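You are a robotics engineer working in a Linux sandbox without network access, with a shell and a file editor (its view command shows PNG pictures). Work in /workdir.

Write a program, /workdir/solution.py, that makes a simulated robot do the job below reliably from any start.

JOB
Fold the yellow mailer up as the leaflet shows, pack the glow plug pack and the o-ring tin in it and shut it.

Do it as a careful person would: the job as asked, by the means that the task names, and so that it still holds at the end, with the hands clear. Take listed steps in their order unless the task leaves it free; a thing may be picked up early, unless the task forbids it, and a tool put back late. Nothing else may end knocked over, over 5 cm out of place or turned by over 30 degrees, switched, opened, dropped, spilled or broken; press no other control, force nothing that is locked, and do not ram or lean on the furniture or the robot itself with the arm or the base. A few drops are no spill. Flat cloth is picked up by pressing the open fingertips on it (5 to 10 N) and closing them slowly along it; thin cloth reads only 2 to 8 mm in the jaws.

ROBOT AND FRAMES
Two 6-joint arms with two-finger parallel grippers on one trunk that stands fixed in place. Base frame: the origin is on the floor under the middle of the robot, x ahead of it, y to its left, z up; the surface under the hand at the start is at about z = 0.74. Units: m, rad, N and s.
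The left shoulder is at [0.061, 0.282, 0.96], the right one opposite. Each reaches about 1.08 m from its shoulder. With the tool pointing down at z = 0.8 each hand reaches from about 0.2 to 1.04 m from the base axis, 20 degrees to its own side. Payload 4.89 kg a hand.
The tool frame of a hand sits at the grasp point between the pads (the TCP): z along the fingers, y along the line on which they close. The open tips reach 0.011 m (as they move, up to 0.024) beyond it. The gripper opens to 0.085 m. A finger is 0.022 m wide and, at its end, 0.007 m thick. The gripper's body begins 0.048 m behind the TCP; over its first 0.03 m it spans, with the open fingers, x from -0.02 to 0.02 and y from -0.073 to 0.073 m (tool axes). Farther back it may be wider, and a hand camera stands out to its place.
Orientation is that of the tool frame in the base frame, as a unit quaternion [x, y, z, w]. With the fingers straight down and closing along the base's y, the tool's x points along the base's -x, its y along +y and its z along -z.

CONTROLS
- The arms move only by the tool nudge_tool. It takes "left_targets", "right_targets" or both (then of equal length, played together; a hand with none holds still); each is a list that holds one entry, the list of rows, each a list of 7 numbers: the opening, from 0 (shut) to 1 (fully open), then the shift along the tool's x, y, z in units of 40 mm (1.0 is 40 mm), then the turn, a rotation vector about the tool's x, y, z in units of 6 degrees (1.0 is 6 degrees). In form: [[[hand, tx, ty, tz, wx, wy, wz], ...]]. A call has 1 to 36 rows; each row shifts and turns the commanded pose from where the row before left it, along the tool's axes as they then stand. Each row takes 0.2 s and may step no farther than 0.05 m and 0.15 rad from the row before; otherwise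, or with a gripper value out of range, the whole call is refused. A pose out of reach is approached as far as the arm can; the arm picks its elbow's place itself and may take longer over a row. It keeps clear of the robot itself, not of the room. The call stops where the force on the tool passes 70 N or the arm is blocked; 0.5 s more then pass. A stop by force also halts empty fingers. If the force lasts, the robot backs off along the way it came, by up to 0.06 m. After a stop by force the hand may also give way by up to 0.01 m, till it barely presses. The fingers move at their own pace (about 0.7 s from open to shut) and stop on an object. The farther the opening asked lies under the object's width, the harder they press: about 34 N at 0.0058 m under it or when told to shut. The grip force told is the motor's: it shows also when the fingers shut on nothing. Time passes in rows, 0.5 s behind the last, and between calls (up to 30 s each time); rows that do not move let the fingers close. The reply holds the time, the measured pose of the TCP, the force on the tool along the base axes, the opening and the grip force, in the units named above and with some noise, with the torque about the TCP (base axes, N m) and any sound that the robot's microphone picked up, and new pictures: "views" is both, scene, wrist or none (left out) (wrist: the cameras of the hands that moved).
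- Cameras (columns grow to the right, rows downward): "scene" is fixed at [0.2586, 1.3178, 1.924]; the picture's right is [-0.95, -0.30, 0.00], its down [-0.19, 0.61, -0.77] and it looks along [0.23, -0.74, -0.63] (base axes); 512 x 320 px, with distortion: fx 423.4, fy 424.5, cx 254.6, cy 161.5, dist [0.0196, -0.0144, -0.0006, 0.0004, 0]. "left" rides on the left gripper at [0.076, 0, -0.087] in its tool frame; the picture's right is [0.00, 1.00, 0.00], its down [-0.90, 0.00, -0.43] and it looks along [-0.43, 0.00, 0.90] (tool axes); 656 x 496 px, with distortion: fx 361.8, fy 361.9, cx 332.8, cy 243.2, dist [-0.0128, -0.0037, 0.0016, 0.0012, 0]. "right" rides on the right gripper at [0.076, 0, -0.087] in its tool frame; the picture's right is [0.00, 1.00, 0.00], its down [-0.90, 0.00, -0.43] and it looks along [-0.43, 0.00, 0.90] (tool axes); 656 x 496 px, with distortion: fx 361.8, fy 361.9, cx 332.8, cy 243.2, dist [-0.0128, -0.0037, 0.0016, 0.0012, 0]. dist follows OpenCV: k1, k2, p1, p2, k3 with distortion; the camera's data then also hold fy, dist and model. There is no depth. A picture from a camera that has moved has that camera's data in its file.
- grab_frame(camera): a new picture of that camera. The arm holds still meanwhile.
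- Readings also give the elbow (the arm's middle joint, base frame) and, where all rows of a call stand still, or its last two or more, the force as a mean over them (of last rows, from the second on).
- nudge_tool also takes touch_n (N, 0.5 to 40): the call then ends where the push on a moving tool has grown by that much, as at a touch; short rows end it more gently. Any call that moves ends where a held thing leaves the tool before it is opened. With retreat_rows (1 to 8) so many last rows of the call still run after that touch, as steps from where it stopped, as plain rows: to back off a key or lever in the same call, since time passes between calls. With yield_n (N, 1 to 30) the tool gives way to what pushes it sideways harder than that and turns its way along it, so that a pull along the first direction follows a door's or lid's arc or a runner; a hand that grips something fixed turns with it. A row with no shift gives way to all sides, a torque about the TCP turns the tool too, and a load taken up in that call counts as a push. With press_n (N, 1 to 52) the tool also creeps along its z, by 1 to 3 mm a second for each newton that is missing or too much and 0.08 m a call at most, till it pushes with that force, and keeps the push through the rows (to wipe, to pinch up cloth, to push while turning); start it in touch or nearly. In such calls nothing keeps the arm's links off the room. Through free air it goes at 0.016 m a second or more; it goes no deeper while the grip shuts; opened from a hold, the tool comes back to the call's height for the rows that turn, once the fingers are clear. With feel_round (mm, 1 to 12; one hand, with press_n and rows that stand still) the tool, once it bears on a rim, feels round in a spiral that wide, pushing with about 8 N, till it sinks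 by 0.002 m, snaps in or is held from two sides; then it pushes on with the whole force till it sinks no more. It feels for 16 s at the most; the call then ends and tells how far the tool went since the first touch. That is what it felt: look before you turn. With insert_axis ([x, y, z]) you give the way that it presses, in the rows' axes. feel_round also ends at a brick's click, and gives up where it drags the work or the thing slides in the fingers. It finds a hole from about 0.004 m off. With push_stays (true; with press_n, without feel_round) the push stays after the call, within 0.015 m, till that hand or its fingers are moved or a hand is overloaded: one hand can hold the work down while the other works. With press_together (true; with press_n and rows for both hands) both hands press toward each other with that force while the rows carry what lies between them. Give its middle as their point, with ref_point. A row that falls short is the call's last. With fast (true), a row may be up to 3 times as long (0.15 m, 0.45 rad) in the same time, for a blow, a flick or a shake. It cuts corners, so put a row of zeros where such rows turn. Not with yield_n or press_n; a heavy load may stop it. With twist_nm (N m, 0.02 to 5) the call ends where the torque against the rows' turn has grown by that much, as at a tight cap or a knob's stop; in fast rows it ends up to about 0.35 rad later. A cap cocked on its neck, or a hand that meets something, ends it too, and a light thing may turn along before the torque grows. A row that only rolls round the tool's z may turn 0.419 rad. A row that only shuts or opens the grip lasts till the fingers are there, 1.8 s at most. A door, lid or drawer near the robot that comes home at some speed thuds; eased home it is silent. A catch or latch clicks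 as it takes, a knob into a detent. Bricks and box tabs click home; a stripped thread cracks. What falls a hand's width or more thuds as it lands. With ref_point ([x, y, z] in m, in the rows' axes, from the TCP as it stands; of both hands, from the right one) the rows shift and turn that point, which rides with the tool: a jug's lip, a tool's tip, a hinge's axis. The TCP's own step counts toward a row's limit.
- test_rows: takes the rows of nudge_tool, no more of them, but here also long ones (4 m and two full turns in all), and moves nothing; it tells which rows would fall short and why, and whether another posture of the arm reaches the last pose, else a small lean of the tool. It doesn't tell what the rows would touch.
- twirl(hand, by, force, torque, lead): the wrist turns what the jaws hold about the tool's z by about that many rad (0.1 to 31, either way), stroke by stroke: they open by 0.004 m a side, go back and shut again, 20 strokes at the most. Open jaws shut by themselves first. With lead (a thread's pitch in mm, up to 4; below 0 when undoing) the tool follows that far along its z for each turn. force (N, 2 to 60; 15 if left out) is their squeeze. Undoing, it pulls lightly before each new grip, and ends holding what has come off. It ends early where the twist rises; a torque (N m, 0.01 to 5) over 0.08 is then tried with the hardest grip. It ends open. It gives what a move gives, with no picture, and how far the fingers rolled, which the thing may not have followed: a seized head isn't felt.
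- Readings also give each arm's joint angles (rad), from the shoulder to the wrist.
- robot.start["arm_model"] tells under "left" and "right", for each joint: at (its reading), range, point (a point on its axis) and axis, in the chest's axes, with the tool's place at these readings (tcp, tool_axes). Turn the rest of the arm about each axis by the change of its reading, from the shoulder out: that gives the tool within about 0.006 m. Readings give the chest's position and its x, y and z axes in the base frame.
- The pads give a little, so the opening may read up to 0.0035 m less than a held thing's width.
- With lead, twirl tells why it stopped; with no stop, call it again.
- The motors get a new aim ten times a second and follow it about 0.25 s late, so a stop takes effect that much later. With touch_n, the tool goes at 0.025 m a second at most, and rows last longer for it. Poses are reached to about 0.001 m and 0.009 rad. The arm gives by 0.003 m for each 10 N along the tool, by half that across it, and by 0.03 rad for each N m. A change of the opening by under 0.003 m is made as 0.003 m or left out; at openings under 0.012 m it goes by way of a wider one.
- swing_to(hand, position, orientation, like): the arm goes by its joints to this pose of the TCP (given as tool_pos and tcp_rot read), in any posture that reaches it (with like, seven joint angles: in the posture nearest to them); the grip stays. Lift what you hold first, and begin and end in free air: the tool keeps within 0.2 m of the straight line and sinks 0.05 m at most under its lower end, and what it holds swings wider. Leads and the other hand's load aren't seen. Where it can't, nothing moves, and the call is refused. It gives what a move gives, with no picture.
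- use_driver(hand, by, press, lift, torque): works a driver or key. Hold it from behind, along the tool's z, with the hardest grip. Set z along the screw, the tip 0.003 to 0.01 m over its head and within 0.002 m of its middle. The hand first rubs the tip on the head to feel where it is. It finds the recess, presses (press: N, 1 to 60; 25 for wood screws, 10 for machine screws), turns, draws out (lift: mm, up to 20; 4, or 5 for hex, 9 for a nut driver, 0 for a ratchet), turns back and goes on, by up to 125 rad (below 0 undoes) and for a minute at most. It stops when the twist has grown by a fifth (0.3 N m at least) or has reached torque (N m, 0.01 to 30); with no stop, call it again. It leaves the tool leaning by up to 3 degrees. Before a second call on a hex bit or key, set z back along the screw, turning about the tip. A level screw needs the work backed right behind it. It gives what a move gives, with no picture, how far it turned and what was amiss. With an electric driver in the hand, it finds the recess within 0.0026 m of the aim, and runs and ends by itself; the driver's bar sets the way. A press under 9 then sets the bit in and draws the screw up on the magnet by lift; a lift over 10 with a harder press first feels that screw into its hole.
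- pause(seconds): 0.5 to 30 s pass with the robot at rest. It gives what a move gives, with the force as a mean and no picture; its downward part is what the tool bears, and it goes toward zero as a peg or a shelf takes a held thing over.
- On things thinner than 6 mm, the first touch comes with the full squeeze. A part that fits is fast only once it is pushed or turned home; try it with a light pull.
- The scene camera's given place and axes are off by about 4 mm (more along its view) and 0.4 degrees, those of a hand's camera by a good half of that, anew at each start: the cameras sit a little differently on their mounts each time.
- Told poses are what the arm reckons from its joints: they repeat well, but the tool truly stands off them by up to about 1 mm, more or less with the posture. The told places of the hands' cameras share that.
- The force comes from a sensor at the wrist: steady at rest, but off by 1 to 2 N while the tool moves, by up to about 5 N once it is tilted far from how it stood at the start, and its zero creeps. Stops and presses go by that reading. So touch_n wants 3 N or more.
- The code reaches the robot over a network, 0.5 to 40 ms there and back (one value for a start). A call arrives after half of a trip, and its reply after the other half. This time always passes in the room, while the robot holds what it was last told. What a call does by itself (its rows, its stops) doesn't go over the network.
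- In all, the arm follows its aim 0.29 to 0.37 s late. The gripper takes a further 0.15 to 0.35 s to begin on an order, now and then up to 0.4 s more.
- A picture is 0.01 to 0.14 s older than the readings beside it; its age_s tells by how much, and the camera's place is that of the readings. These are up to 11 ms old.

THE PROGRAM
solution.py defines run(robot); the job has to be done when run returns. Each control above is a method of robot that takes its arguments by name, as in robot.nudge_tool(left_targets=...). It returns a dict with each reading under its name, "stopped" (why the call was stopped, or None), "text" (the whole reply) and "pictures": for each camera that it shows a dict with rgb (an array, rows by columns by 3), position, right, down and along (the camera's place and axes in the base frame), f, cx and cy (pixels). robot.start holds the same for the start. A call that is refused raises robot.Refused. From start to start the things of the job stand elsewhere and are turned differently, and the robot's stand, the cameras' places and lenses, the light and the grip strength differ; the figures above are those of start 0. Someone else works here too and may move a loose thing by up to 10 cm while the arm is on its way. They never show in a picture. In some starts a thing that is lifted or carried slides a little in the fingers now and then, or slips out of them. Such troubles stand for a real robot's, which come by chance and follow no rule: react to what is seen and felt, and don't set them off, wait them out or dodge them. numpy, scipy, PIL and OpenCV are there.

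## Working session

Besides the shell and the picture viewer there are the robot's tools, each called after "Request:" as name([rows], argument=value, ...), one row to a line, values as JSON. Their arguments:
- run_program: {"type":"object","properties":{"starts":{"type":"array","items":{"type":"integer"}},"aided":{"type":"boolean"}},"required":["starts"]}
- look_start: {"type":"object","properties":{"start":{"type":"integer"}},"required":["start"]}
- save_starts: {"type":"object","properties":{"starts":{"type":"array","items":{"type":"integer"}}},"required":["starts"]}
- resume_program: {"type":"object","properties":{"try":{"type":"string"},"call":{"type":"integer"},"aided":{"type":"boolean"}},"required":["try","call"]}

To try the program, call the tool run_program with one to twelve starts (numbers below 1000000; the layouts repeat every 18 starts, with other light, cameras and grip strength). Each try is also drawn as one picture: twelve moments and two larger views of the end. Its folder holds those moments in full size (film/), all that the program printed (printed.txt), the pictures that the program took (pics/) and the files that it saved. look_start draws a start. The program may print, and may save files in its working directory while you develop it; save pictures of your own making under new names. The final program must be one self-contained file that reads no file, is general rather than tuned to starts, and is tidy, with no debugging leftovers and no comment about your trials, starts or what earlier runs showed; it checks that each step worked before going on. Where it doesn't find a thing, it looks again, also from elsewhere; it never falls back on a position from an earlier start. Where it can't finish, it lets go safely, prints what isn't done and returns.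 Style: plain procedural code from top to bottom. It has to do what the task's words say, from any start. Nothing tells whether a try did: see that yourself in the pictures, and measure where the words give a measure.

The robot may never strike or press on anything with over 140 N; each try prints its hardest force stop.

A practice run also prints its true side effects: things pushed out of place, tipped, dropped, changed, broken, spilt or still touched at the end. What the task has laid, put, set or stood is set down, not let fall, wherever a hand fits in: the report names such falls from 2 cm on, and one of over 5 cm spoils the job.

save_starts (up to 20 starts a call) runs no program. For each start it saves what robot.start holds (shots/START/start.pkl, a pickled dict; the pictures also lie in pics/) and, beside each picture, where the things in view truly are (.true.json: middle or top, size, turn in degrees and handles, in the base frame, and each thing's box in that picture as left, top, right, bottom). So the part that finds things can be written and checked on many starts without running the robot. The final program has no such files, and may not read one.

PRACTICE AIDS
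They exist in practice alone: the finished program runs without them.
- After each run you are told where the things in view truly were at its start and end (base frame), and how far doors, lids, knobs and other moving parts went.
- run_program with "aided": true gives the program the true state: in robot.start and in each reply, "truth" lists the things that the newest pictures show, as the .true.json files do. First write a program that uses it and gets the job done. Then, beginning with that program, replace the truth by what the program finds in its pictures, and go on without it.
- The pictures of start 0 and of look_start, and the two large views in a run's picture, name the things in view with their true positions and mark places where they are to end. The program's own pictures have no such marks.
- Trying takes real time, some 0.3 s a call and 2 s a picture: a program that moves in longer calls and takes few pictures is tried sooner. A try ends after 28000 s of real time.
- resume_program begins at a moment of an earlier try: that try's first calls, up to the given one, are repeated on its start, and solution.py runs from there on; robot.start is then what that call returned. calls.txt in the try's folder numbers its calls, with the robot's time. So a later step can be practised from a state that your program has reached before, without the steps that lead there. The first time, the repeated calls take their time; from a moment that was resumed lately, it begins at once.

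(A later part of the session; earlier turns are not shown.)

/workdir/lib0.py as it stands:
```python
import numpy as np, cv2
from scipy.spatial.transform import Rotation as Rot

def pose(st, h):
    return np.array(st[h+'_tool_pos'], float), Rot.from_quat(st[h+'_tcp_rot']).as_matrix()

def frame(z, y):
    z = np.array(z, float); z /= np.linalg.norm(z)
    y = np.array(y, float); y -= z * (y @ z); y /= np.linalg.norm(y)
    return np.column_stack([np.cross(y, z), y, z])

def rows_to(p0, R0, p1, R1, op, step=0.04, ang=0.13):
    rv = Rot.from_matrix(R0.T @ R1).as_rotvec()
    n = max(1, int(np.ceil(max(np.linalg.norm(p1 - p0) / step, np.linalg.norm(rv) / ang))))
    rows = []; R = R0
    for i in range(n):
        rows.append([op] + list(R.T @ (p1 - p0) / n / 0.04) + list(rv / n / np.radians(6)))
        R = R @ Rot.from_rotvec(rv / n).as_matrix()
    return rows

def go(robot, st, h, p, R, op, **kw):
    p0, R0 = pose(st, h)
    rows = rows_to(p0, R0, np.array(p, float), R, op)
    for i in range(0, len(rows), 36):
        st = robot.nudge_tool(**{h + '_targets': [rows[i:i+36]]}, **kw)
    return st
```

Request:
run_program(starts=[4], aided=true)

```text
start 4: the program ran to its end; ended at 9 s after 9 calls; force stops 0; side effects: none; picture: runs/002_start4/film.png
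truly, at the start (base frame, m): yellow mailer middle [0.61, 0.107, 0.741], turned -71.0 degrees; glow plug pack middle [0.666, 0.419, 0.748], turned -97.0 degrees; yellow mailer inside top [0.614, 0.108, 0.743], turned -71.0 degrees; o-ring tin middle [0.603, -0.162, 0.748], turned 78.0 degrees; yellow mailer left inner wall middle [0.553, 0.275, 0.741], turned to -0.0 degrees (shut 90.0, open 0.0); yellow mailer left wall top middle [0.563, 0.245, 0.741], turned to -0.0 degrees (shut 90.0, open 0.0); yellow mailer left outer wall middle [0.574, 0.214, 0.741], turned to -0.0 degrees (shut 90.0, open 0.0); yellow mailer right inner wall middle [0.668, -0.061, 0.741], turned to -0.0 degrees (shut 90.0, open 0.0); yellow mailer left front ear middle [0.502, 0.178, 0.741], turned to -0.0 degrees (shut 90.0, open 0.0); yellow mailer left back ear middle [0.652, 0.23, 0.741], turned to 0.0 degrees (shut 90.0, open 0.0); yellow mailer right wall top middle [0.658, -0.031, 0.741], turned to -0.0 degrees (shut 90.0, open 0.0); yellow mailer right outer wall middle [0.647, 0.0, 0.741], turned to -0.0 degrees (shut 90.0, open 0.0); yellow mailer right front ear middle [0.568, -0.016, 0.741], turned to -0.0 degrees (shut 90.0, open 0.0); leaflet middle [0.946, -0.125, 0.873], turned -105.0 degrees; yellow mailer left lid wing middle [0.732, 0.247, 0.741], turned to 0.0 degrees (shut 90.0, open 0.0); yellow mailer right back ear middle [0.719, 0.036, 0.741], turned to 0.0 degrees (shut 90.0, open 0.0)
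truly, at the end (base frame, m): yellow mailer middle [0.61, 0.107, 0.741], turned -71.0 degrees; glow plug pack middle [0.666, 0.419, 0.748], turned -97.0 degrees; yellow mailer inside top [0.614, 0.108, 0.743], turned -71.0 degrees; o-ring tin middle [0.603, -0.162, 0.748], turned 78.0 degrees; leaflet middle [0.946, -0.125, 0.873], turned -105.0 degrees; yellow mailer right inner wall middle [0.668, -0.061, 0.741], turned to -0.0 degrees (shut 90.0, open 0.0); yellow mailer right back ear middle [0.719, 0.036, 0.741], turned to 0.0 degrees (shut 90.0, open 0.0); yellow mailer right wall top middle [0.658, -0.031, 0.741], turned to -0.0 degrees (shut 90.0, open 0.0); yellow mailer right lid wing middle [0.793, 0.071, 0.741], turned to 0.0 degrees (shut 90.0, open 0.0); yellow mailer right outer wall middle [0.647, 0.0, 0.741], turned to -0.0 degrees (shut 90.0, open 0.0); yellow mailer left inner wall middle [0.553, 0.275, 0.741], turned to -0.0 degrees (shut 90.0, open 0.0); yellow mailer left wall top middle [0.563, 0.245, 0.741], turned to -0.0 degrees (shut 90.0, open 0.0); yellow mailer left outer wall middle [0.574, 0.214, 0.741], turned to -0.0 degrees (shut 90.0, open 0.0); yellow mailer left front ear middle [0.502, 0.178, 0.741], turned to -0.0 degrees (shut 90.0, open 0.0); yellow mailer right front ear middle [0.568, -0.016, 0.741], turned to -0.0 degrees (shut 90.0, open 0.0); yellow mailer left back ear middle [0.652, 0.23, 0.741], turned to 0.0 degrees (shut 90.0, open 0.0)
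truly, parts that move: yellow mailer left inner wall turns from 90 (shut) to 0 (open) degrees: -0 at the start, -0 to -0 on the way, -0 at the end; yellow mailer left wall top turns from 90 (shut) to 0 (open) degrees: -0 at the start, -0 to -0 on the way, -0 at the end; yellow mailer left outer wall turns from 90 (shut) to 0 (open) degrees: -0 at the start, -0 to -0 on the way, -0 at the end; yellow mailer right inner wall turns from 90 (shut) to 0 (open) degrees: -0 at the start, -0 to -0 on the way, -0 at the end; yellow mailer left front ear turns from 90 (shut) to 0 (open) degrees: -0 at the start, -0 to -0 on the way, -0 at the end; yellow mailer left back ear turns from 90 (shut) to 0 (open) degrees: 0 at the start, 0 to 0 on the way, 0 at the end; yellow mailer right wall top turns from 90 (shut) to 0 (open) degrees: -0 at the start, -0 to -0 on the way, -0 at the end; yellow mailer right outer wall turns from 90 (shut) to 0 (open) degrees: -0 at the start, -0 to -0 on the way, -0 at the end
xes: [[1.0, 0.0, 0.0], [0.0, 1.0, 0.0], [0.0, 0.0, 1.0]]
dict_keys(['stopped', 'text', 'taken', 'truth', 'pictures'])
clock: 5.6
left_tool_pos: [0.5327, 0.3069, 0.9775]
left_tcp_rot: [0.0, 1.0, 0.0, 0.0]
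left_contact_force: [0.1, 0.1, 0.1]
left_wrist_torque: [-0.01, 0.01, 0.0]
left_width: 0.0851
left_gripper_force: 0.1
left_joint angles: [-0.044, 0.028, 0.0, 1.977, 2.005, 1.571, -0.044]
left_elbow: [0.072, 0.414, 1.3849]
right_tool_pos: [0.82, 0.0331, 0.8854]
right_tcp_rot: [0.957, -0.126, 0.26, 0.035]
right_contact_force: [0.0, -0.7, 0.8]
right_wrist_torque: [0.04, 0.0, 0.03]
right_width: 0.0851
right_gripper_force: 0.0
right_joint angles: [0.48, 0.937, 0.0, 1.047, 2.391, 1.92, -2.473]
right_elbow: [0.361, -0.2559, 1.212]
chest position: [0.0, 0.0001, 0.9599]
chest axes: [[1.0, 0.0001, 0.0], [-0.0001, 1.0, 0.0], [0.0, 0.0, 1.0]]
dict_keys(['stopped', 'text', 'taken', 'truth', 'pictures'])
clock: 7.3
left_tool_pos: [0.5328, 0.306, 0.9775]
left_tcp_rot: [0.001, 1.0, 0.0, 0.0]
left_contact_force: [0.3, 0.1, -0.1]
left_wrist_torque: [-0.02, 0.04, 0.01]
left_width: 0.0851
left_gripper_force: 0.2
left_joint angles: [-0.042, 0.03, 0.0, 1.977, 2.005, 1.571, -0.044]
left_elbow: [0.0731, 0.4131, 1.3849]
right_tool_pos: [0.7581, -0.2, 0.8859]
right_tcp_rot: [0.958, -0.125, 0.257, 0.034]
right_contact_force: [0.7, -0.6, 0.8]
right_wrist_torque: [0.03, 0.09, -0.01]
right_width: 0.0851
right_gripper_force: 0.2
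right_joint angles: [0.195, 0.597, 0.0, 1.707, 2.782, 1.794, -2.742]
right_elbow: [0.293, -0.3668, 1.3121]
chest position: [-0.0001, 0.0, 0.9599]
chest axes: [[1.0, -0.0002, 0.0], [0.0002, 1.0, 0.0001], [0.0, -0.0001, 1.0]]
dict_keys(['stopped', 'text', 'taken', 'truth', 'pictures'])
clock: 8.6
left_tool_pos: [0.5327, 0.3067, 0.9775]
left_tcp_rot: [0.0, 1.0, 0.0, 0.0]
left_contact_force: [0.0, 0.6, -0.1]
left_wrist_torque: [-0.07, 0.0, 0.01]
left_width: 0.0851
left_gripper_force: 0.1
left_joint angles: [-0.044, 0.028, 0.0, 1.977, 2.005, 1.571, -0.044]
left_elbow: [0.0721, 0.4141, 1.3849]
right_tool_pos: [0.7891, -0.0827, 0.8852]
right_tcp_rot: [0.958, -0.125, 0.257, 0.034]
right_contact_force: [0.0, -1.0, 1.0]
right_wrist_torque: [0.1, 0.02, 0.04]
right_width: 0.0851
right_gripper_force: 0.1
right_joint angles: [0.354, 0.744, 0.0, 1.426, 2.609, 1.864, -2.595]
right_elbow: [0.327, -0.314, 1.2729]
chest position: [0.0, 0.0001, 0.9599]
chest axes: [[1.0, 0.0001, 0.0], [-0.0001, 1.0, 0.0], [0.0, 0.0, 1.0]]
dict_keys(['stopped', 'text', 'taken', 'truth', 'pictures'])
```

```bash
cd /workdir; ls -R runs/002_start4; cat runs/002_start4/calls.txt; python3 -c "
import cv2,glob
f=sorted(glob.glob('runs/002_start4/pics/*right.png'))[-4:]
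print(f)
im=[cv2.imread(x) for x in f]
import numpy as np
cv2.imwrite('tmp/a.png',np.vstack([np.hstack(im[:2]),np.hstack(im[2:])]))"
```

```text
runs/002_start4:
calls.txt
film
film.png
pics
printed.txt
solution.py

runs/002_start4/film:
00_0s.png
01_0s.png
02_6s.png
03_6s.png
04_6s.png
05_6s.png
06_9s.png
07_9s.png
08_9s.png
09_9s.png
10_9s.png
11_9s.png

runs/002_start4/pics:
000_left.json
000_left.png
000_right.json
000_right.png
000_scene.json
000_scene.png
002_right.json
002_right.png
005_right.json
005_right.png
007_right.json
007_right.png
009_right.json
009_right.png
010_scene.json
010_scene.png
1 3.9 s swing_to
2 3.9 s grab_frame
3 5.6 s swing_to
4 5.7 s grab_frame
5 7.3 s swing_to
6 7.3 s grab_frame
7 8.6 s swing_to
8 8.7 s grab_frame
9 8.7 s grab_frame
['runs/002_start4/pics/002_right.png', 'runs/002_start4/pics/005_right.png', 'runs/002_start4/pics/007_right.png', 'runs/002_start4/pics/009_right.png']
```

View /workdir/tmp/a.png

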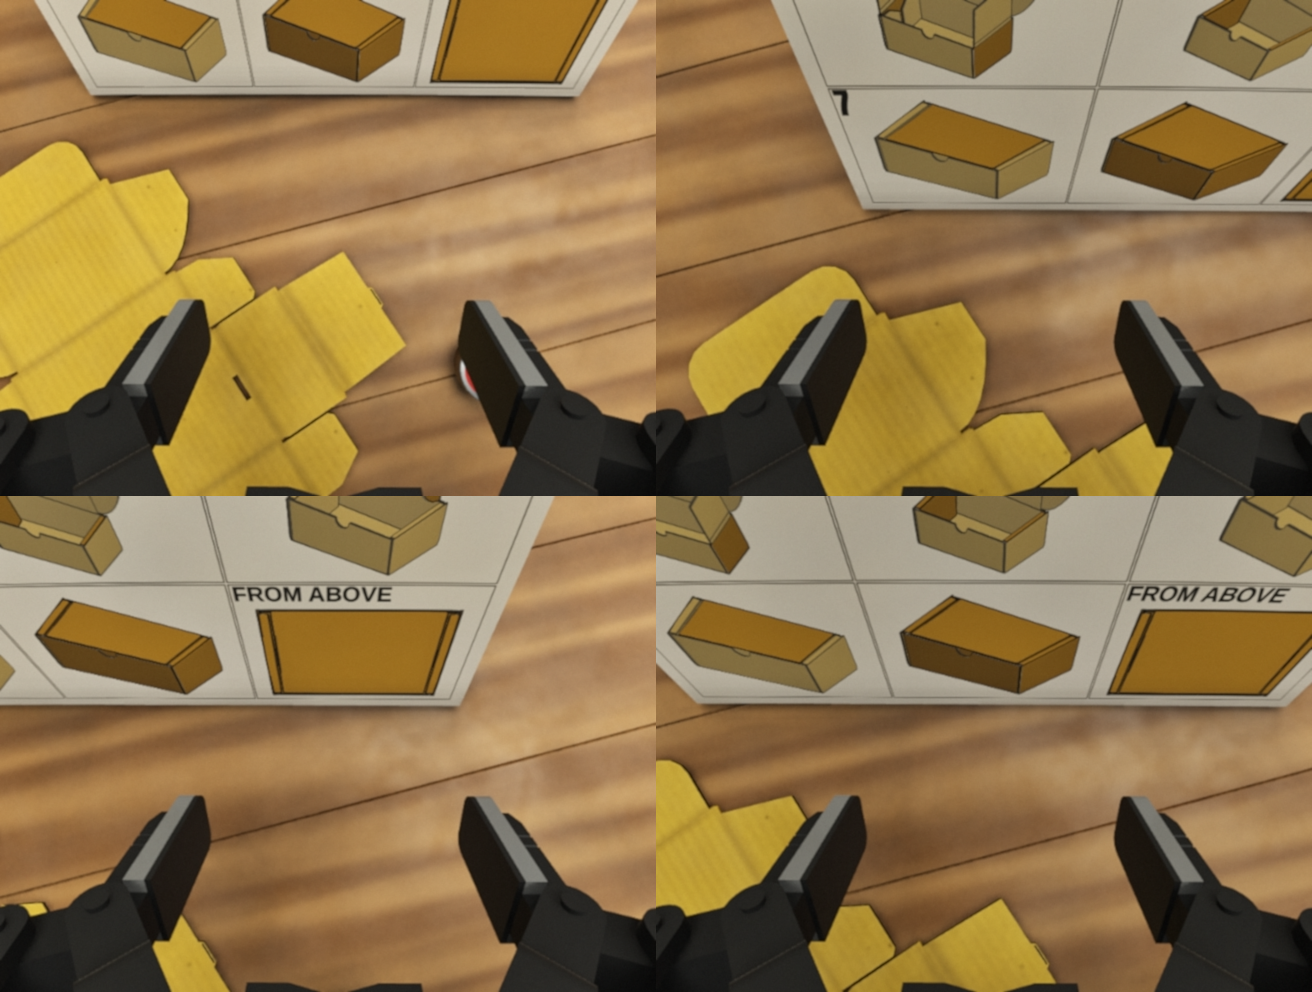

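```bash
cd /workdir; cat lib0.py > solution.py; cat >> solution.py <<'EOF'

def run(robot):
    st = robot.start
    n = np.array([np.cos(np.radians(-15)), np.sin(np.radians(-15)), 0])
    c = np.array([0.946, -0.125, 0.873])
    side = np.cross([0,0,1], n)
    for d, off, dz in [(0.32, 0, -0.02), (0.2, 0.12, 0.03), (0.2, -0.12, 0.03), (0.2,0.0,0.03), (0.2,0.06,-0.02), (0.2,-0.08,-0.02)]:
        along = n * np.cos(0.8) - np.array([0, 0, np.sin(0.8)])
        cam = c - along * d + side * off + np.array([0,0,dz])
        pitch = 0.8 - np.radians(25.4)
        z = n * np.cos(pitch) - np.array([0, 0, np.sin(pitch)])
        R = frame(z, -side)
        p = cam - R @ np.array([0.076, 0, -0.087])
        try:
            st = robot.swing_to(hand='right', position=list(p), orientation=list(Rot.from_matrix(R).as_quat()))
        except robot.Refused as e:
            print('refused', e); continue
        st2 = robot.grab_frame(camera='right')
    st = robot.swing_to(hand='right', position=[0.55,-0.35,1.0], orientation=[0,1,0,0])
    # blank close-ups, camera straight down
    a = np.radians(25.4)
    R = frame([-np.sin(a), 0, -np.cos(a)], [0, 1, 0])
    yaw = np.radians(-71); ex = np.array([np.cos(yaw), np.sin(yaw), 0]); ey = np.cross([0,0,1], ex)
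    R = Rot.from_rotvec([0,0,yaw+np.pi/2]).as_matrix() @ R
    for x, y, hgt in [(0,0.13,0.40),(0,0.06,0.3),(0.12,0.02,0.2),(-0.12,0.02,0.2),(0,-0.04,0.2),(0.07,0.17,0.2),(-0.07,0.17,0.2),(0,0.22,0.2)]:
        cam = np.array([0.61,0.107,0.74+hgt]) + ex*x + ey*y
        p = cam - R @ np.array([0.076, 0, -0.087])
        try:
            st = robot.swing_to(hand='left', position=list(p), orientation=list(Rot.from_matrix(R).as_quat()))
        except robot.Refused as e:
            print('refused', e); continue
        st2 = robot.grab_frame(camera='left')
        print([ (t['name']) for t in st2['truth']])
EOF
```

```text
(no output)
```

Request:
run_program(starts=[4], aided=true)

```text
start 4: the program ran to its end; ended at 32 s after 29 calls; force stops 0; side effects: none; picture: runs/003_start4/film.png
truly, at the start (base frame, m): yellow mailer middle [0.61, 0.107, 0.741], turned -71.0 degrees; glow plug pack middle [0.666, 0.419, 0.748], turned -97.0 degrees; yellow mailer inside top [0.614, 0.108, 0.743], turned -71.0 degrees; o-ring tin middle [0.603, -0.162, 0.748], turned 78.0 degrees; yellow mailer left inner wall middle [0.553, 0.275, 0.741], turned to -0.0 degrees (shut 90.0, open 0.0); yellow mailer left wall top middle [0.563, 0.245, 0.741], turned to -0.0 degrees (shut 90.0, open 0.0); yellow mailer left outer wall middle [0.574, 0.214, 0.741], turned to -0.0 degrees (shut 90.0, open 0.0); yellow mailer right inner wall middle [0.668, -0.061, 0.741], turned to -0.0 degrees (shut 90.0, open 0.0); yellow mailer left front ear middle [0.502, 0.178, 0.741], turned to -0.0 degrees (shut 90.0, open 0.0); yellow mailer left back ear middle [0.652, 0.23, 0.741], turned to 0.0 degrees (shut 90.0, open 0.0); yellow mailer right wall top middle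 [0.658, -0.031, 0.741], turned to -0.0 degrees (shut 90.0, open 0.0); yellow mailer right outer wall middle [0.647, 0.0, 0.741], turned to -0.0 degrees (shut 90.0, open 0.0); yellow mailer right front ear middle [0.568, -0.016, 0.741], turned to -0.0 degrees (shut 90.0, open 0.0); leaflet middle [0.946, -0.125, 0.873], turned -105.0 degrees; yellow mailer left lid wing middle [0.732, 0.247, 0.741], turned to 0.0 degrees (shut 90.0, open 0.0); yellow mailer right back ear middle [0.719, 0.036, 0.741], turned to 0.0 degrees (shut 90.0, open 0.0)
truly, at the end (base frame, m): yellow mailer middle [0.61, 0.107, 0.741], turned -71.0 degrees; glow plug pack middle [0.666, 0.419, 0.748], turned -97.0 degrees; yellow mailer inside top [0.614, 0.108, 0.743], turned -71.0 degrees; o-ring tin middle [0.603, -0.162, 0.748], turned 78.0 degrees; yellow mailer tuck flap middle [0.834, 0.184, 0.741], turned to -0.0 degrees (shut 90.0, open 0.0); yellow mailer lid middle [0.762, 0.159, 0.741], turned to -0.0 degrees (shut 90.0, open 0.0); yellow mailer right lid wing middle [0.793, 0.071, 0.741], turned to 0.0 degrees (shut 90.0, open 0.0); yellow mailer left lid wing middle [0.732, 0.247, 0.741], turned to 0.0 degrees (shut 90.0, open 0.0); yellow mailer back wall middle [0.687, 0.133, 0.741], turned to -0.0 degrees (shut 90.0, open 0.0); yellow mailer right back ear middle [0.719, 0.036, 0.741], turned to 0.0 degrees (shut 90.0, open 0.0); yellow mailer left back ear middle [0.652, 0.23, 0.741], turned to 0.0 degrees (shut 90.0, open 0.0); yellow mailer right outer wall middle [0.647, 0.0, 0.741], turned to -0.0 degrees (shut 90.0, open 0.0); yellow mailer left outer wall middle [0.574, 0.214, 0.741], turned to -0.0 degrees (shut 90.0, open 0.0); yellow mailer right wall top middle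 [0.658, -0.031, 0.741], turned to -0.0 degrees (shut 90.0, open 0.0); yellow mailer left wall top middle [0.563, 0.245, 0.741], turned to -0.0 degrees (shut 90.0, open 0.0); yellow mailer right inner wall middle [0.668, -0.061, 0.741], turned to -0.0 degrees (shut 90.0, open 0.0)
truly, parts that move: yellow mailer left inner wall turns from 90 (shut) to 0 (open) degrees: -0 at the start, -0 to -0 on the way, -0 at the end; yellow mailer left wall top turns from 90 (shut) to 0 (open) degrees: -0 at the start, -0 to -0 on the way, -0 at the end; yellow mailer left outer wall turns from 90 (shut) to 0 (open) degrees: -0 at the start, -0 to -0 on the way, -0 at the end; yellow mailer right inner wall turns from 90 (shut) to 0 (open) degrees: -0 at the start, -0 to -0 on the way, -0 at the end; yellow mailer left front ear turns from 90 (shut) to 0 (open) degrees: -0 at the start, -0 to -0 on the way, -0 at the end; yellow mailer left back ear turns from 90 (shut) to 0 (open) degrees: 0 at the start, 0 to 0 on the way, 0 at the end; yellow mailer right wall top turns from 90 (shut) to 0 (open) degrees: -0 at the start, -0 to -0 on the way, -0 at the end; yellow mailer right outer wall turns from 90 (shut) to 0 (open) degrees: -0 at the start, -0 to -0 on the way, -0 at the end
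llow mailer right outer wall', 'yellow mailer right wall top', 'yellow mailer right inner wall', 'yellow mailer right lid wing', 'yellow mailer back wall', 'yellow mailer right front ear', 'yellow mailer lid', 'yellow mailer front wall', 'yellow mailer tuck flap', 'yellow mailer left back ear', 'yellow mailer left outer wall']
['yellow mailer', 'glow plug pack', 'yellow mailer inside', 'o-ring tin', 'yellow mailer left back ear', 'yellow mailer left outer wall', 'yellow mailer left wall top', 'yellow mailer left inner wall', 'yellow mailer left lid wing', 'yellow mailer back wall', 'yellow mailer left front ear', 'yellow mailer lid', 'yellow mailer front wall', 'yellow mailer tuck flap', 'yellow mailer right back ear', 'yellow mailer right outer wall']
['yellow mailer', 'glow plug pack', 'yellow mailer inside', 'o-ring tin', 'yellow mailer front wall', 'yellow mailer back wall', 'yellow mailer left outer wall', 'yellow mailer right outer wall', 'yellow mailer left front ear', 'yellow mailer right front ear', 'yellow mailer left back ear', 'yellow mailer right back ear', 'yellow mailer left wall top', 'yellow mailer right wall top', 'yellow mailer lid', 'yellow mailer left inner wall']
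['yellow mailer', 'glow plug pack', 'yellow mailer inside', 'o-ring tin', 'yellow mailer right lid wing', 'yellow mailer tuck flap', 'yellow mailer lid', 'yellow mailer right back ear', 'yellow mailer back wall', 'yellow mailer left lid wing', 'yellow mailer right outer wall', 'yellow mailer left back ear', 'yellow mailer right wall top', 'yellow mailer right inner wall', 'leaflet', 'yellow mailer left outer wall']
['yellow mailer', 'glow plug pack', 'yellow mailer inside', 'o-ring tin', 'yellow mailer left lid wing', 'yellow mailer tuck flap', 'yellow mailer lid', 'yellow mailer left back ear', 'yellow mailer back wall', 'yellow mailer right lid wing', 'yellow mailer left outer wall', 'yellow mailer right back ear', 'yellow mailer left wall top', 'yellow mailer left inner wall', 'yellow mailer right outer wall', 'yellow mailer left front ear']
['yellow mailer', 'glow plug pack', 'yellow mailer inside', 'o-ring tin', 'yellow mailer tuck flap', 'yellow mailer lid', 'yellow mailer right lid wing', 'yellow mailer left lid wing', 'yellow mailer back wall', 'yellow mailer right back ear', 'yellow mailer left back ear', 'yellow mailer right outer wall', 'yellow mailer left outer wall', 'yellow mailer right wall top', 'yellow mailer left wall top', 'yellow mailer right inner wall']
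```

```bash
cd /workdir; python3 -c "
import cv2,glob
import numpy as np
f=sorted(glob.glob('runs/003_start4/pics/*right.png'))[1:]
im=[cv2.imread(x) for x in f]
print(f)
cv2.imwrite('tmp/a.png',np.vstack([np.hstack(im[:3]),np.hstack(im[3:6])]))
f=sorted(glob.glob('runs/003_start4/pics/*left.png'))[1:]
print(f)
im=[cv2.imread(x) for x in f]
cv2.imwrite('tmp/b.png',np.vstack([np.hstack(im[:2]),np.hstack(im[2:4])]))
"
```

```text
['runs/003_start4/pics/002_right.png', 'runs/003_start4/pics/005_right.png', 'runs/003_start4/pics/007_right.png', 'runs/003_start4/pics/009_right.png', 'runs/003_start4/pics/011_right.png', 'runs/003_start4/pics/014_right.png']
['runs/003_start4/pics/018_left.png', 'runs/003_start4/pics/020_left.png', 'runs/003_start4/pics/022_left.png', 'runs/003_start4/pics/025_left.png', 'runs/003_start4/pics/027_left.png', 'runs/003_start4/pics/030_left.png', 'runs/003_start4/pics/032_left.png', 'runs/003_start4/pics/034_left.png']
```

View /workdir/tmp/a.png

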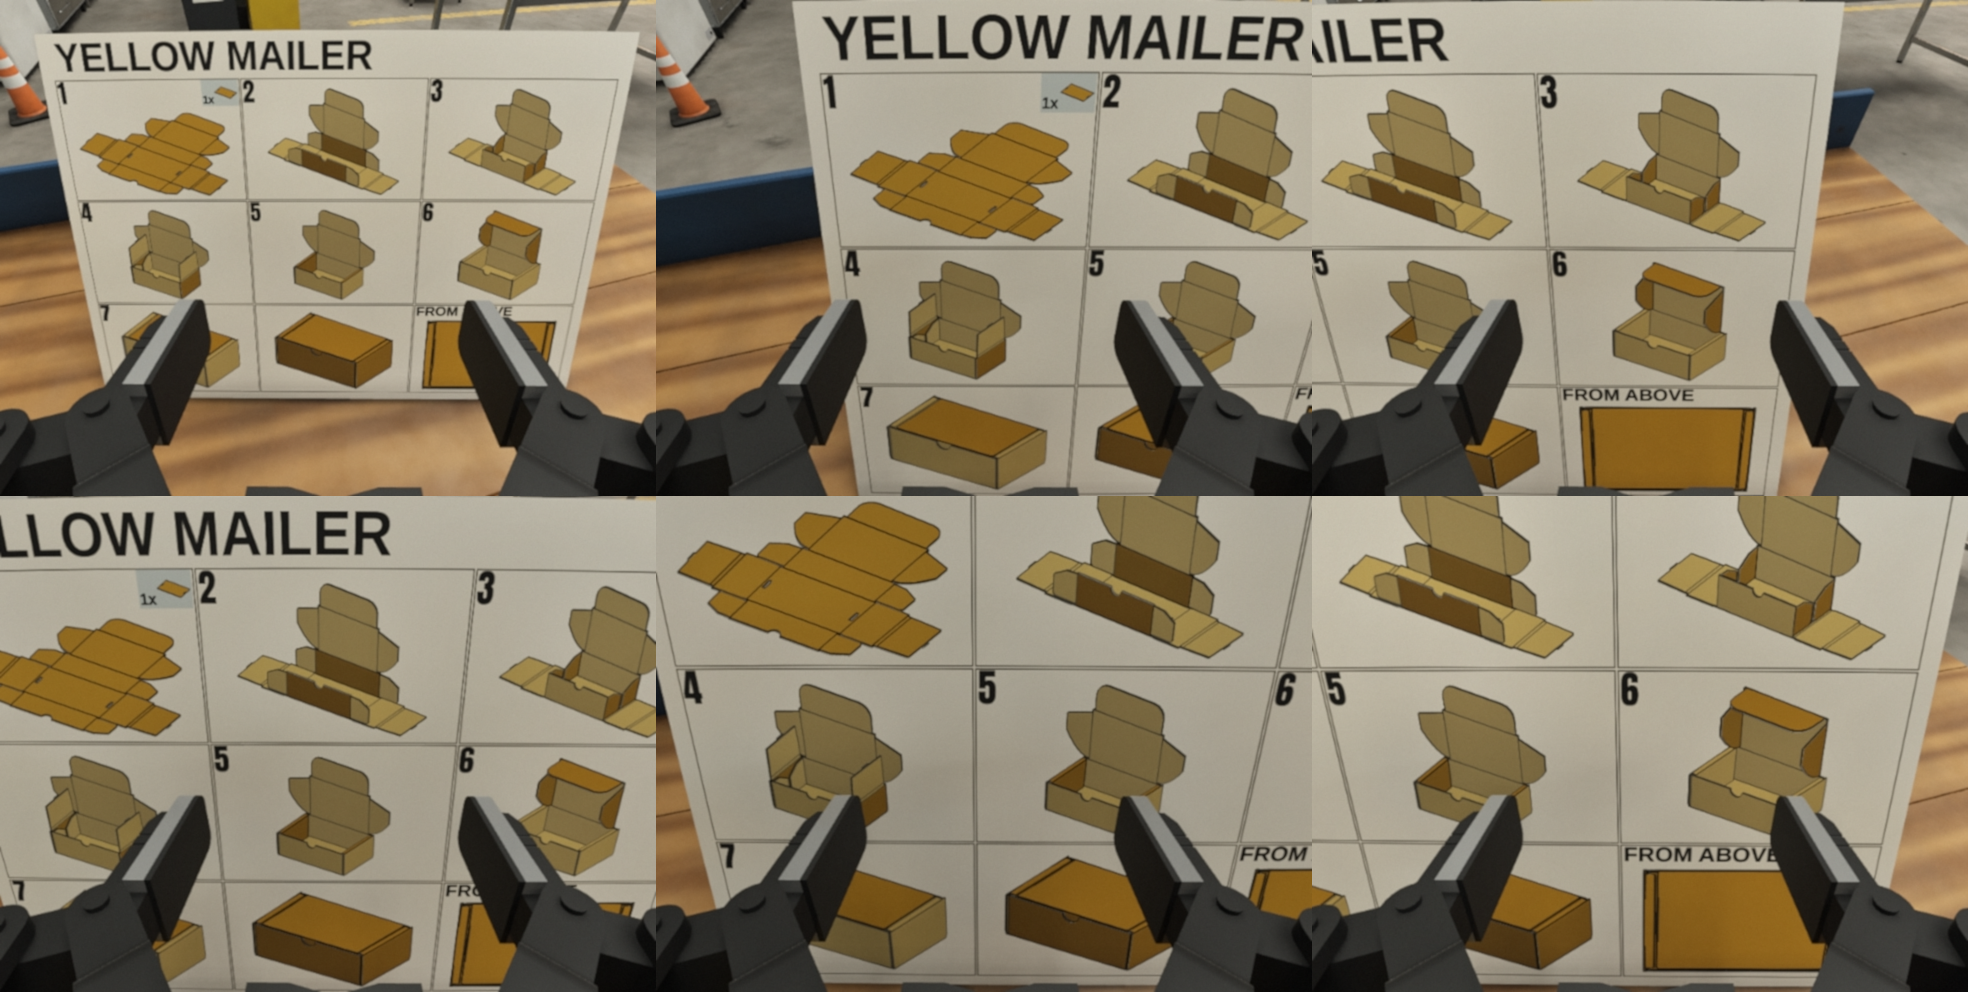

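View /workdir/tmp/b.png

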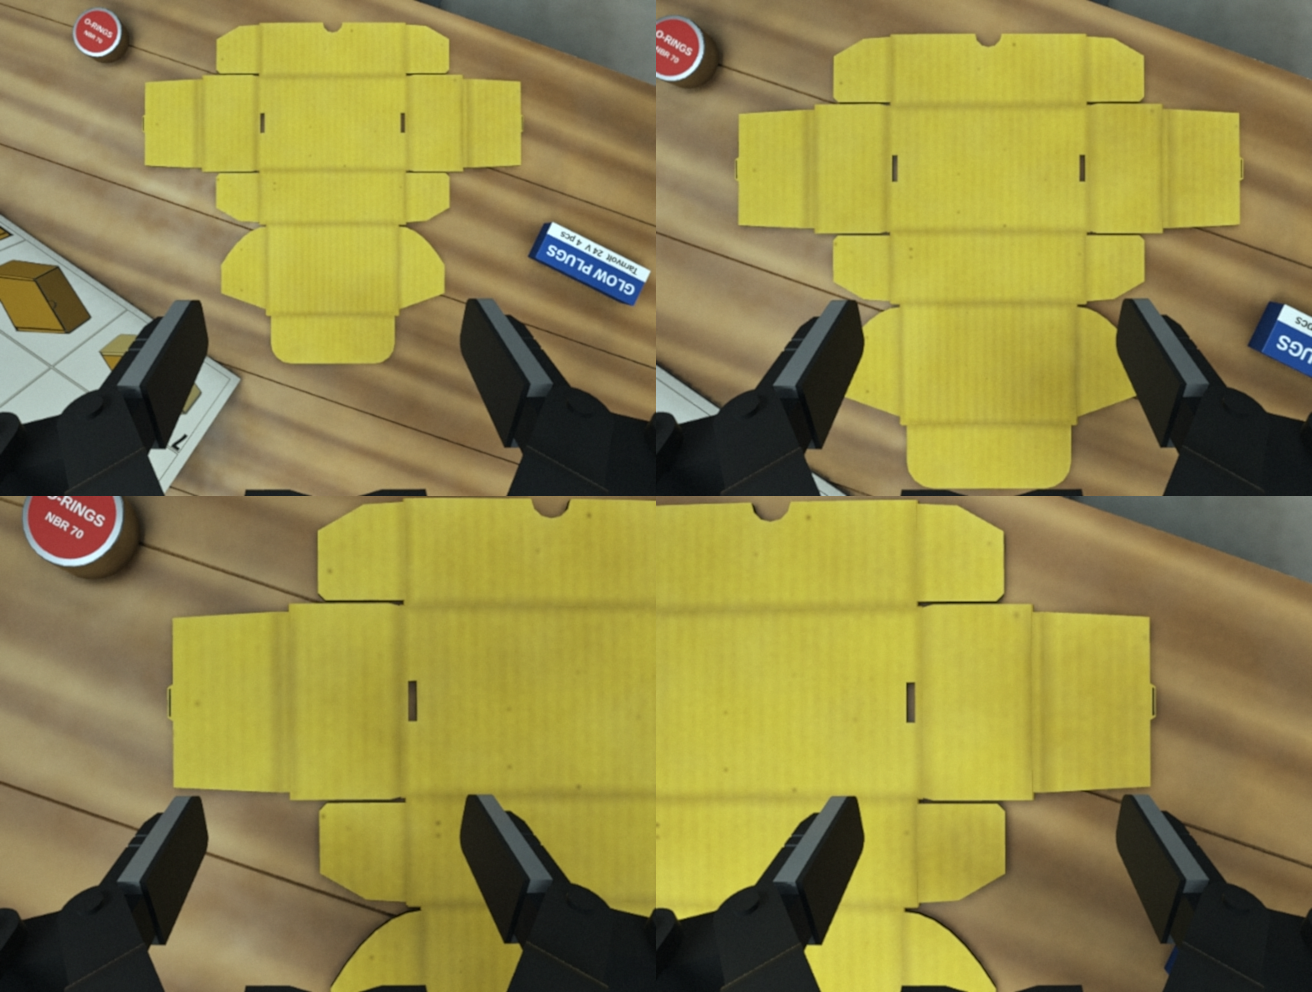

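```bash
cd /workdir; cat > tools.py <<'EOF'
import numpy as np, cv2, json, glob
def load(path):
    d=json.load(open(path.replace('.png','.json'))); d['rgb']=cv2.imread(path)[:,:,::-1].copy()
    for k in ['position','right','down','along','dist']: d[k]=np.array(d[k],float)
    return d
def project(c,P):
    P=np.asarray(P,float); q=P-c['position']
    z=q@c['along']; x=q@c['right']/z; y=q@c['down']/z
    k1,k2,p1,p2,k3=c['dist']; r2=x*x+y*y; f=1+k1*r2+k2*r2*r2+k3*r2**3
    xd=x*f+2*p1*x*y+p2*(r2+2*x*x); yd=y*f+p1*(r2+2*y*y)+2*p2*x*y
    return np.stack([c['f']*xd+c['cx'],c['fy']*yd+c['cy']],-1)
def ortho(c,org,yaw,xr,yr,res,z):
    xs=np.arange(xr[0],xr[1],res); ys=np.arange(yr[1],yr[0],-res)
    X,Y=np.meshgrid(xs,ys)
    P=np.stack([org[0]+X*np.cos(yaw)-Y*np.sin(yaw),org[1]+X*np.sin(yaw)+Y*np.cos(yaw),np.full_like(X,z)],-1)
    uv=project(c,P).astype(np.float32)
    return cv2.remap(c['rgb'],uv[...,0],uv[...,1],cv2.INTER_CUBIC)
EOF
python3 -c "
from tools import *
import json
fs=sorted(glob.glob('runs/003_start4/pics/*left.png'))[1:]
res=0.0003
def grid(o,xr,yr):
    o=o[:,:,::-1].copy()
    for x in np.arange(-0.3,0.3,0.02):
        u=int(round((x-xr[0])/res)); cv2.line(o,(u,0),(u,o.shape[0]),(255,0,0),1); cv2.putText(o,str(int(round(x*1000))),(u+2,12),0,0.45,(255,255,255))
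    for y in np.arange(-0.3,0.4,0.02):
        v=int(round((yr[1]-y)/res)); cv2.line(o,(0,v),(o.shape[1],v),(255,0,0),1); cv2.putText(o,str(int(round(y*1000))),(2,v-2),0,0.45,(255,255,255))
    return o
xr=(-0.22,0.22);yr=(-0.13,0.29)
o=ortho(load(fs[1]),(0.61,0.107),np.radians(-71),xr,yr,res,0.743)
cv2.imwrite('tmp/a.png',grid(o,xr,yr))
"
python3 - <<'EOF'
import json,numpy as np,glob
# averaged truth in the mailer frame
acc={}
for s in range(18):
    T={}
    for c in ['scene','left','right']:
        for t in json.load(open(f'/workdir/shots/{s}/pics/000_{c}.true.json'))['things']: T[t['name']]=t
    m=T['yellow mailer']; o=np.array(m['centre']); 
    a=np.radians(m['yaw'])
    if 'yellow mailer left inner wall' in T and 'yellow mailer right inner wall' in T:
        d=np.array(T['yellow mailer right inner wall']['handles'][0])-T['yellow mailer left inner wall']['handles'][0]; a=np.arctan2(d[1],d[0])
    else: continue
    R=np.array([[np.cos(a),np.sin(a),0],[-np.sin(a),np.cos(a),0],[0,0,1]])
    for n,t in T.items():
        if n.startswith('yellow mailer '):
            for k in ['centre','pivot','top']:
                if k in t: acc.setdefault((n[14:],k),[]).append(R@(np.array(t[k])-o))
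            if 'handles' in t: acc.setdefault((n[14:],'h'),[]).append(R@(np.array(t['handles'][0])-o))
for k in sorted(acc): print(k,len(acc[k]),np.round(np.mean(acc[k],0)*1000,1))
EOF
```

```text
('back wall', 'centre') 5 [-0.4 81.4  0. ]
('back wall', 'pivot') 5 [-0.3 51.6  0. ]
('front wall', 'centre') 7 [ -0.1 -80.5   0. ]
('front wall', 'pivot') 7 [ -0.  -51.3   0. ]
('inside', 'top') 11 [0.  4.1 2. ]
('left back ear', 'centre') 8 [-102.6   79.7    0. ]
('left back ear', 'h') 8 [-119.4   75.8    0. ]
('left back ear', 'pivot') 8 [-80.1  81.8   0. ]
('left front ear', 'centre') 10 [-102.4  -79.4    0. ]
('left front ear', 'h') 10 [-119.4  -75.8    0. ]
('left front ear', 'pivot') 10 [-80.  -81.6   0. ]
('left inner wall', 'centre') 11 [-177.9    0.2    0. ]
('left inner wall', 'h') 11 [-1.99e+02  1.00e-01  0.00e+00]
('left inner wall', 'pivot') 11 [-149.2   -0.     0. ]
('left lid wing', 'centre') 5 [-93.2 160.6   0. ]
('left lid wing', 'h') 5 [-113.7  170.8    0. ]
('left lid wing', 'pivot') 5 [-72.1 158.8   0. ]
('left outer wall', 'centre') 11 [-113.2    0.     0. ]
('left outer wall', 'pivot') 11 [-83.4   0.    0. ]
('left wall top', 'centre') 11 [-1.461e+02  1.000e-01  0.000e+00]
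('left wall top', 'pivot') 11 [-1.422e+02  1.000e-01  0.000e+00]
('lid', 'centre') 4 [ -0.  160.6   0. ]
('lid', 'pivot') 4 [-1.000e-01  1.108e+02  0.000e+00]
('right back ear', 'centre') 8 [102.3  79.6   0. ]
('right back ear', 'h') 8 [119.2  75.9   0. ]
('right back ear', 'pivot') 8 [79.8 81.9  0. ]
('right front ear', 'centre') 9 [102.3 -79.5   0. ]
('right front ear', 'h') 9 [119.5 -75.6   0. ]
('right front ear', 'pivot') 9 [ 80.  -81.7   0. ]
('right inner wall', 'centre') 11 [177.8   0.    0. ]
('right inner wall', 'h') 11 [1.991e+02 1.000e-01 0.000e+00]
('right inner wall', 'pivot') 11 [149.1   0.    0. ]
('right lid wing', 'centre') 7 [ 93.3 160.6   0. ]
('right lid wing', 'h') 7 [113.6 170.9   0. ]
('right lid wing', 'pivot') 7 [ 71.9 158.8   0. ]
('right outer wall', 'centre') 10 [1.129e+02 1.000e-01 0.000e+00]
('right outer wall', 'pivot') 10 [83.3  0.2  0. ]
('right wall top', 'centre') 11 [145.8   0.2   0. ]
('right wall top', 'pivot') 11 [142.3   0.2   0. ]
('tuck flap', 'centre') 3 [ -0.5 236.3   0. ]
('tuck flap', 'h') 3 [-1.00e-01  2.54e+02  0.00e+00]
('tuck flap', 'pivot') 3 [-2.0e-01  2.1e+02  0.0e+00]
```

View /workdir/tmp/a.png

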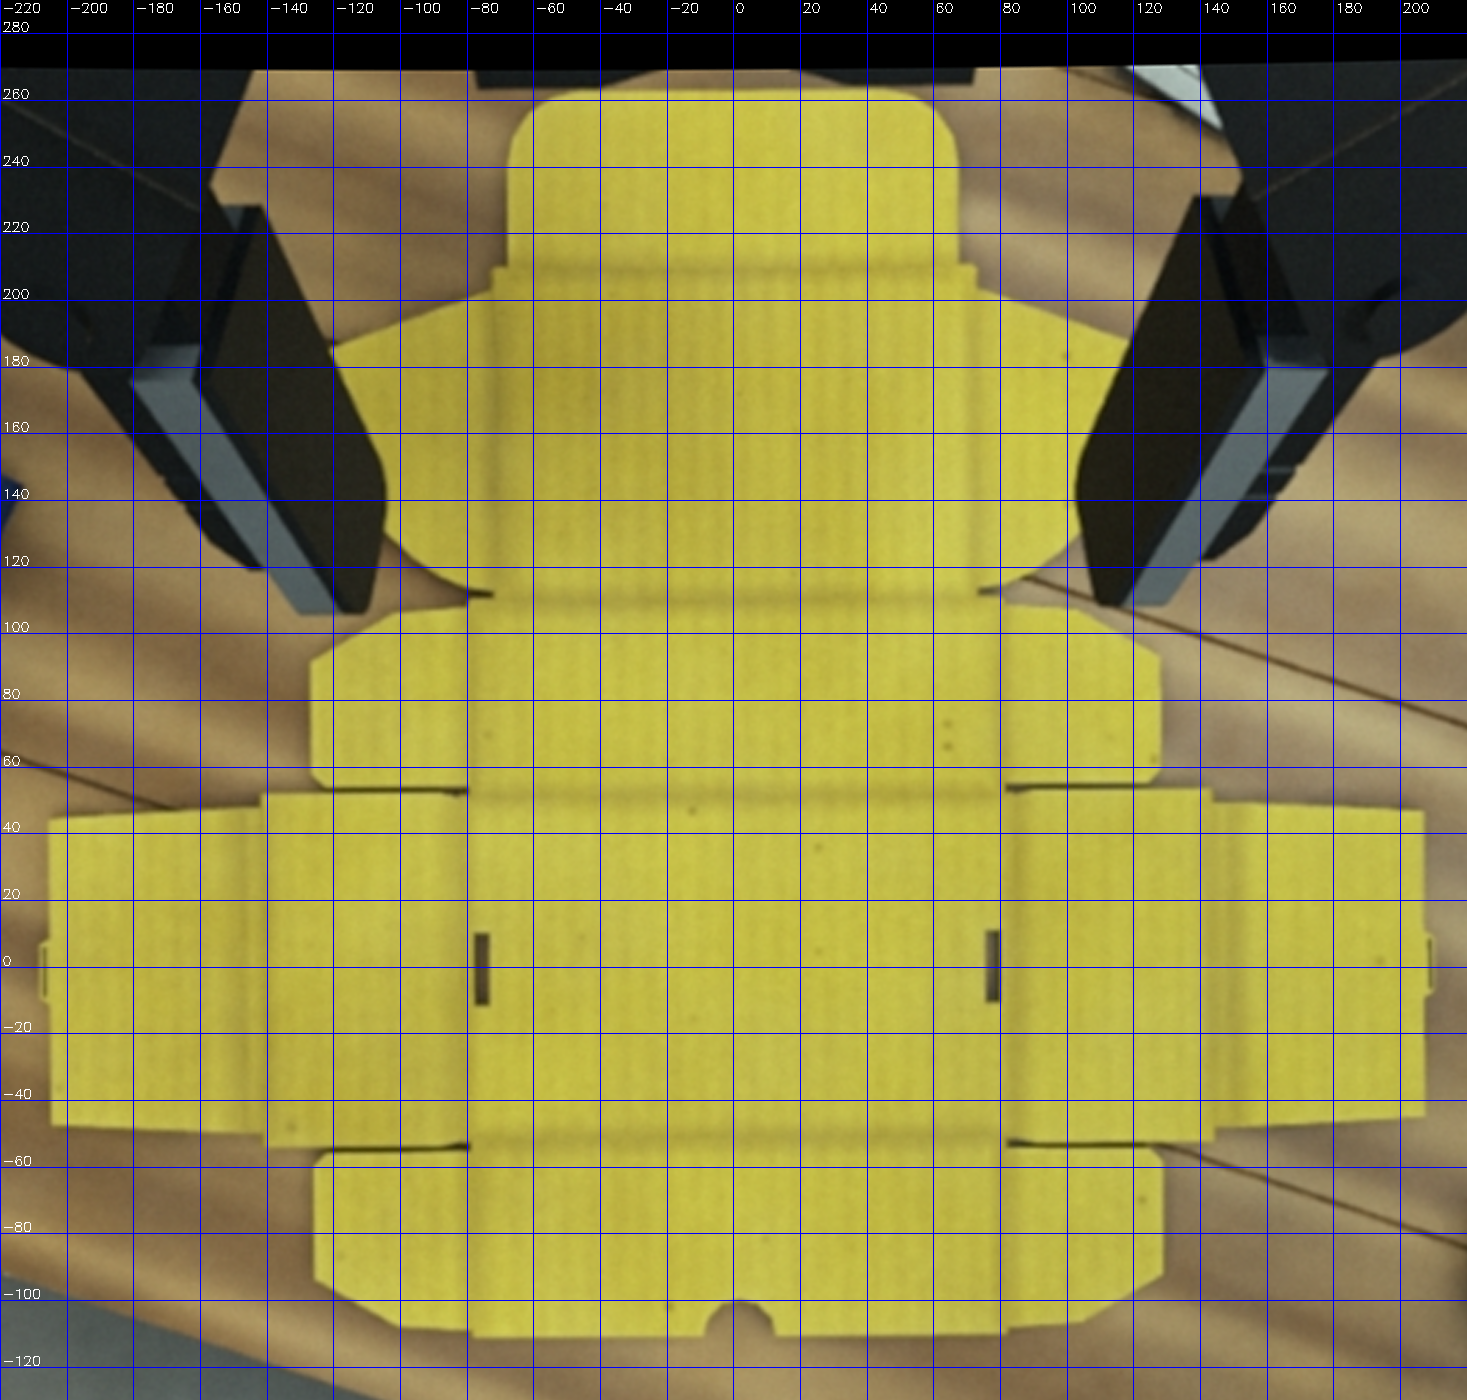

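```bash
cd /workdir; cat > lib1.py <<'EOF'
import numpy as np, cv2
from scipy.spatial.transform import Rotation as Rot

G = {}
UP = np.array([0, 0, 1.0])
rad = np.radians

def begin(robot):
    G['robot'] = robot
    G['st'] = robot.start
    G['cmd'] = {h: pose(h) for h in ('left', 'right')}
    G['open'] = {h: float(np.clip(robot.start[h + '_width'] / 0.085, 0, 1)) for h in ('left', 'right')}
    G['truth'] = {}
    note(robot.start)

def note(st):
    for t in st.get('truth') or []:
        G['truth'][t['name'].replace('yellow mailer ', '')] = t
    G['fresh'] = [t['name'].replace('yellow mailer ', '') for t in st.get('truth') or []]

def pose(h):
    st = G['st']
    return np.array(st[h + '_tool_pos'], float), Rot.from_quat(st[h + '_tcp_rot']).as_matrix()

def force(h):
    return np.array(G['st'][h + '_contact_force'], float)

def frame(z, y):
    z = np.array(z, float); z /= np.linalg.norm(z)
    y = np.array(y, float); y -= z * (y @ z); y /= np.linalg.norm(y)
    return np.column_stack([np.cross(y, z), y, z])

def rot(axis, a):
    axis = np.array(axis, float)
    return Rot.from_rotvec(axis / np.linalg.norm(axis) * a).as_matrix()

def call(name, **kw):
    st = getattr(G['robot'], name)(**kw)
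    note(st)
    if name != 'grab_frame':
        G['st'] = st
        if st['stopped']: print('   stopped:', st['stopped'])
    return st

def move(ways, step=0.04, ang=0.13, **kw):
    """ways: {hand: [(p, R, opening), ...]}"""
    cur = {h: pose(h) if G.get('measured', True) else G['cmd'][h] for h in ways}
    rows = {h: [] for h in ways}
    for k in range(len(next(iter(ways.values())))):
        n = 1
        for h in ways:
            p, R, _ = ways[h][k]
            n = max(n, np.linalg.norm(p - cur[h][0]) / step, Rot.from_matrix(cur[h][1].T @ R).magnitude() / ang)
        n = int(np.ceil(n))
        for h in ways:
            p, R, op = ways[h][k]
            p0, R0 = cur[h]
            rv = Rot.from_matrix(R0.T @ R).as_rotvec() / n
            for i in range(n):
                Ri = R0 @ Rot.from_rotvec(rv * i).as_matrix()
                rows[h].append([float(op)] + list(Ri.T @ (p - p0) / n / 0.04) + list(rv / rad(6)))
            cur[h] = (np.array(p, float), R)
            G['open'][h] = op
    total = len(next(iter(rows.values())))
    for i in range(0, total, 36):
        st = call('nudge_tool', **{h + '_targets': [rows[h][i:i + 36]] for h in rows}, **kw)
        if st['stopped']: break
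    for h in ways:
        G['cmd'][h] = pose(h) if st['stopped'] or 'press_n' in kw else cur[h]
    return st

def go(h, p, R, op=None, **kw):
    return move({h: [(np.array(p, float), R, G['open'][h] if op is None else op)]}, **kw)

def still(h, n=2, op=None, **kw):
    if op is not None: G['open'][h] = op
    return call('nudge_tool', **{h + '_targets': [[[G['open'][h], 0, 0, 0, 0, 0, 0]] * n]}, **kw)

def angles():
    short = lambda n: ''.join(w[0] for w in n.split()) if ' ' in n else n
    T = G['truth']
    m = T['yellow mailer']
    return ' '.join(f"{short(n)}={T[n]['now']:.0f}" for n in sorted(G['fresh']) if 'now' in T[n] and abs(T[n]['now']) > 0.9) + f" | {m['centre']} {m['yaw']} t{m['tilt']}"

def show(tag, *hs):
    print(tag, *[f"{h[0]}:{np.round(pose(h)[0]*1000,1)} F{force(h)} w{G['st'][h+'_width']*1000:.1f}" for h in hs], angles())
EOF
cat lib1.py > solution.py; cat >> solution.py <<'EOF'

def run(robot):
    begin(robot)
    D = frame([0,0,-1],[0,1,0])
    go('right', [0.62,-0.36,0.80], D, 1)
    for op in [1,0.8,0.6,0.4,0.2,0.0]:
        go('right', [0.62,-0.36,0.772], D, op)
        still('right', 4)
        go('right', [0.62,-0.36,0.745], D, touch_n=4, step=0.002)
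        show(f'op {op}', 'right')
        still('right', 3)
        show(f'   still', 'right')
    print(G['st']['text'])
    for k in range(3):
        call('nudge_tool', right_targets=[[[0,0,0,0.002/0.04,0,0,0],[0,0,0,0,0,0,0],[0,0,0,0,0,0,0]]])
        show('  +2mm', 'right')
    for k in range(2):
        still('right', 3)
        show(f'   still', 'right')
    call('nudge_tool', right_targets=[[[0,0,0,-0.02/0.04,0,0,0],[0,0,0,0,0,0,0],[0,0,0,0,0,0,0]]])
    show('  -20mm', 'right')
    go('right', [0.62,-0.36,0.80], D, 0)
    go('right', [0.61,0,0.80], D, 0)
    go('right', [0.61,0,0.772], D, 0)
    go('right', [0.61,0,0.745], D, touch_n=4, step=0.002)
    show('card', 'right')
    for pn in (4, 8, 15):
        still('right', 6, press_n=pn)
        show(f'press {pn}', 'right')
        print(G['st']['text'][-300:])
    # drag and twist with shut fingers
    call('nudge_tool', right_targets=[[[0,0,0.1,0,0,0,0]]*5], press_n=8)
    show('drag 20', 'right')
    call('nudge_tool', right_targets=[[[0,0,0,0,0,0,0.5]]*5], press_n=8)
    show('twist 15', 'right')
    go('right', pose('right')[0]+[0,0,0.02], D, 1)
    still('right', 4)
    go('right', pose('right')[0]-[0,0,0.05], D, touch_n=4, step=0.004)
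    call('nudge_tool', right_targets=[[[1,0,0,0,0,0,0.5]]*10], press_n=8)
    show('twist 30 open', 'right'); print(G['st']['right_wrist_torque'])
    call('nudge_tool', right_targets=[[[1,0,0,0,0,0,-0.5]]*10], press_n=4)
    show('twist -30 open', 'right'); print(G['st']['right_wrist_torque'])
    go('right', pose('right')[0]+[0,0,0.05], D, 1)
    print(call('grab_frame', camera='scene')['text'])
EOF
```

```text
(no output)
```

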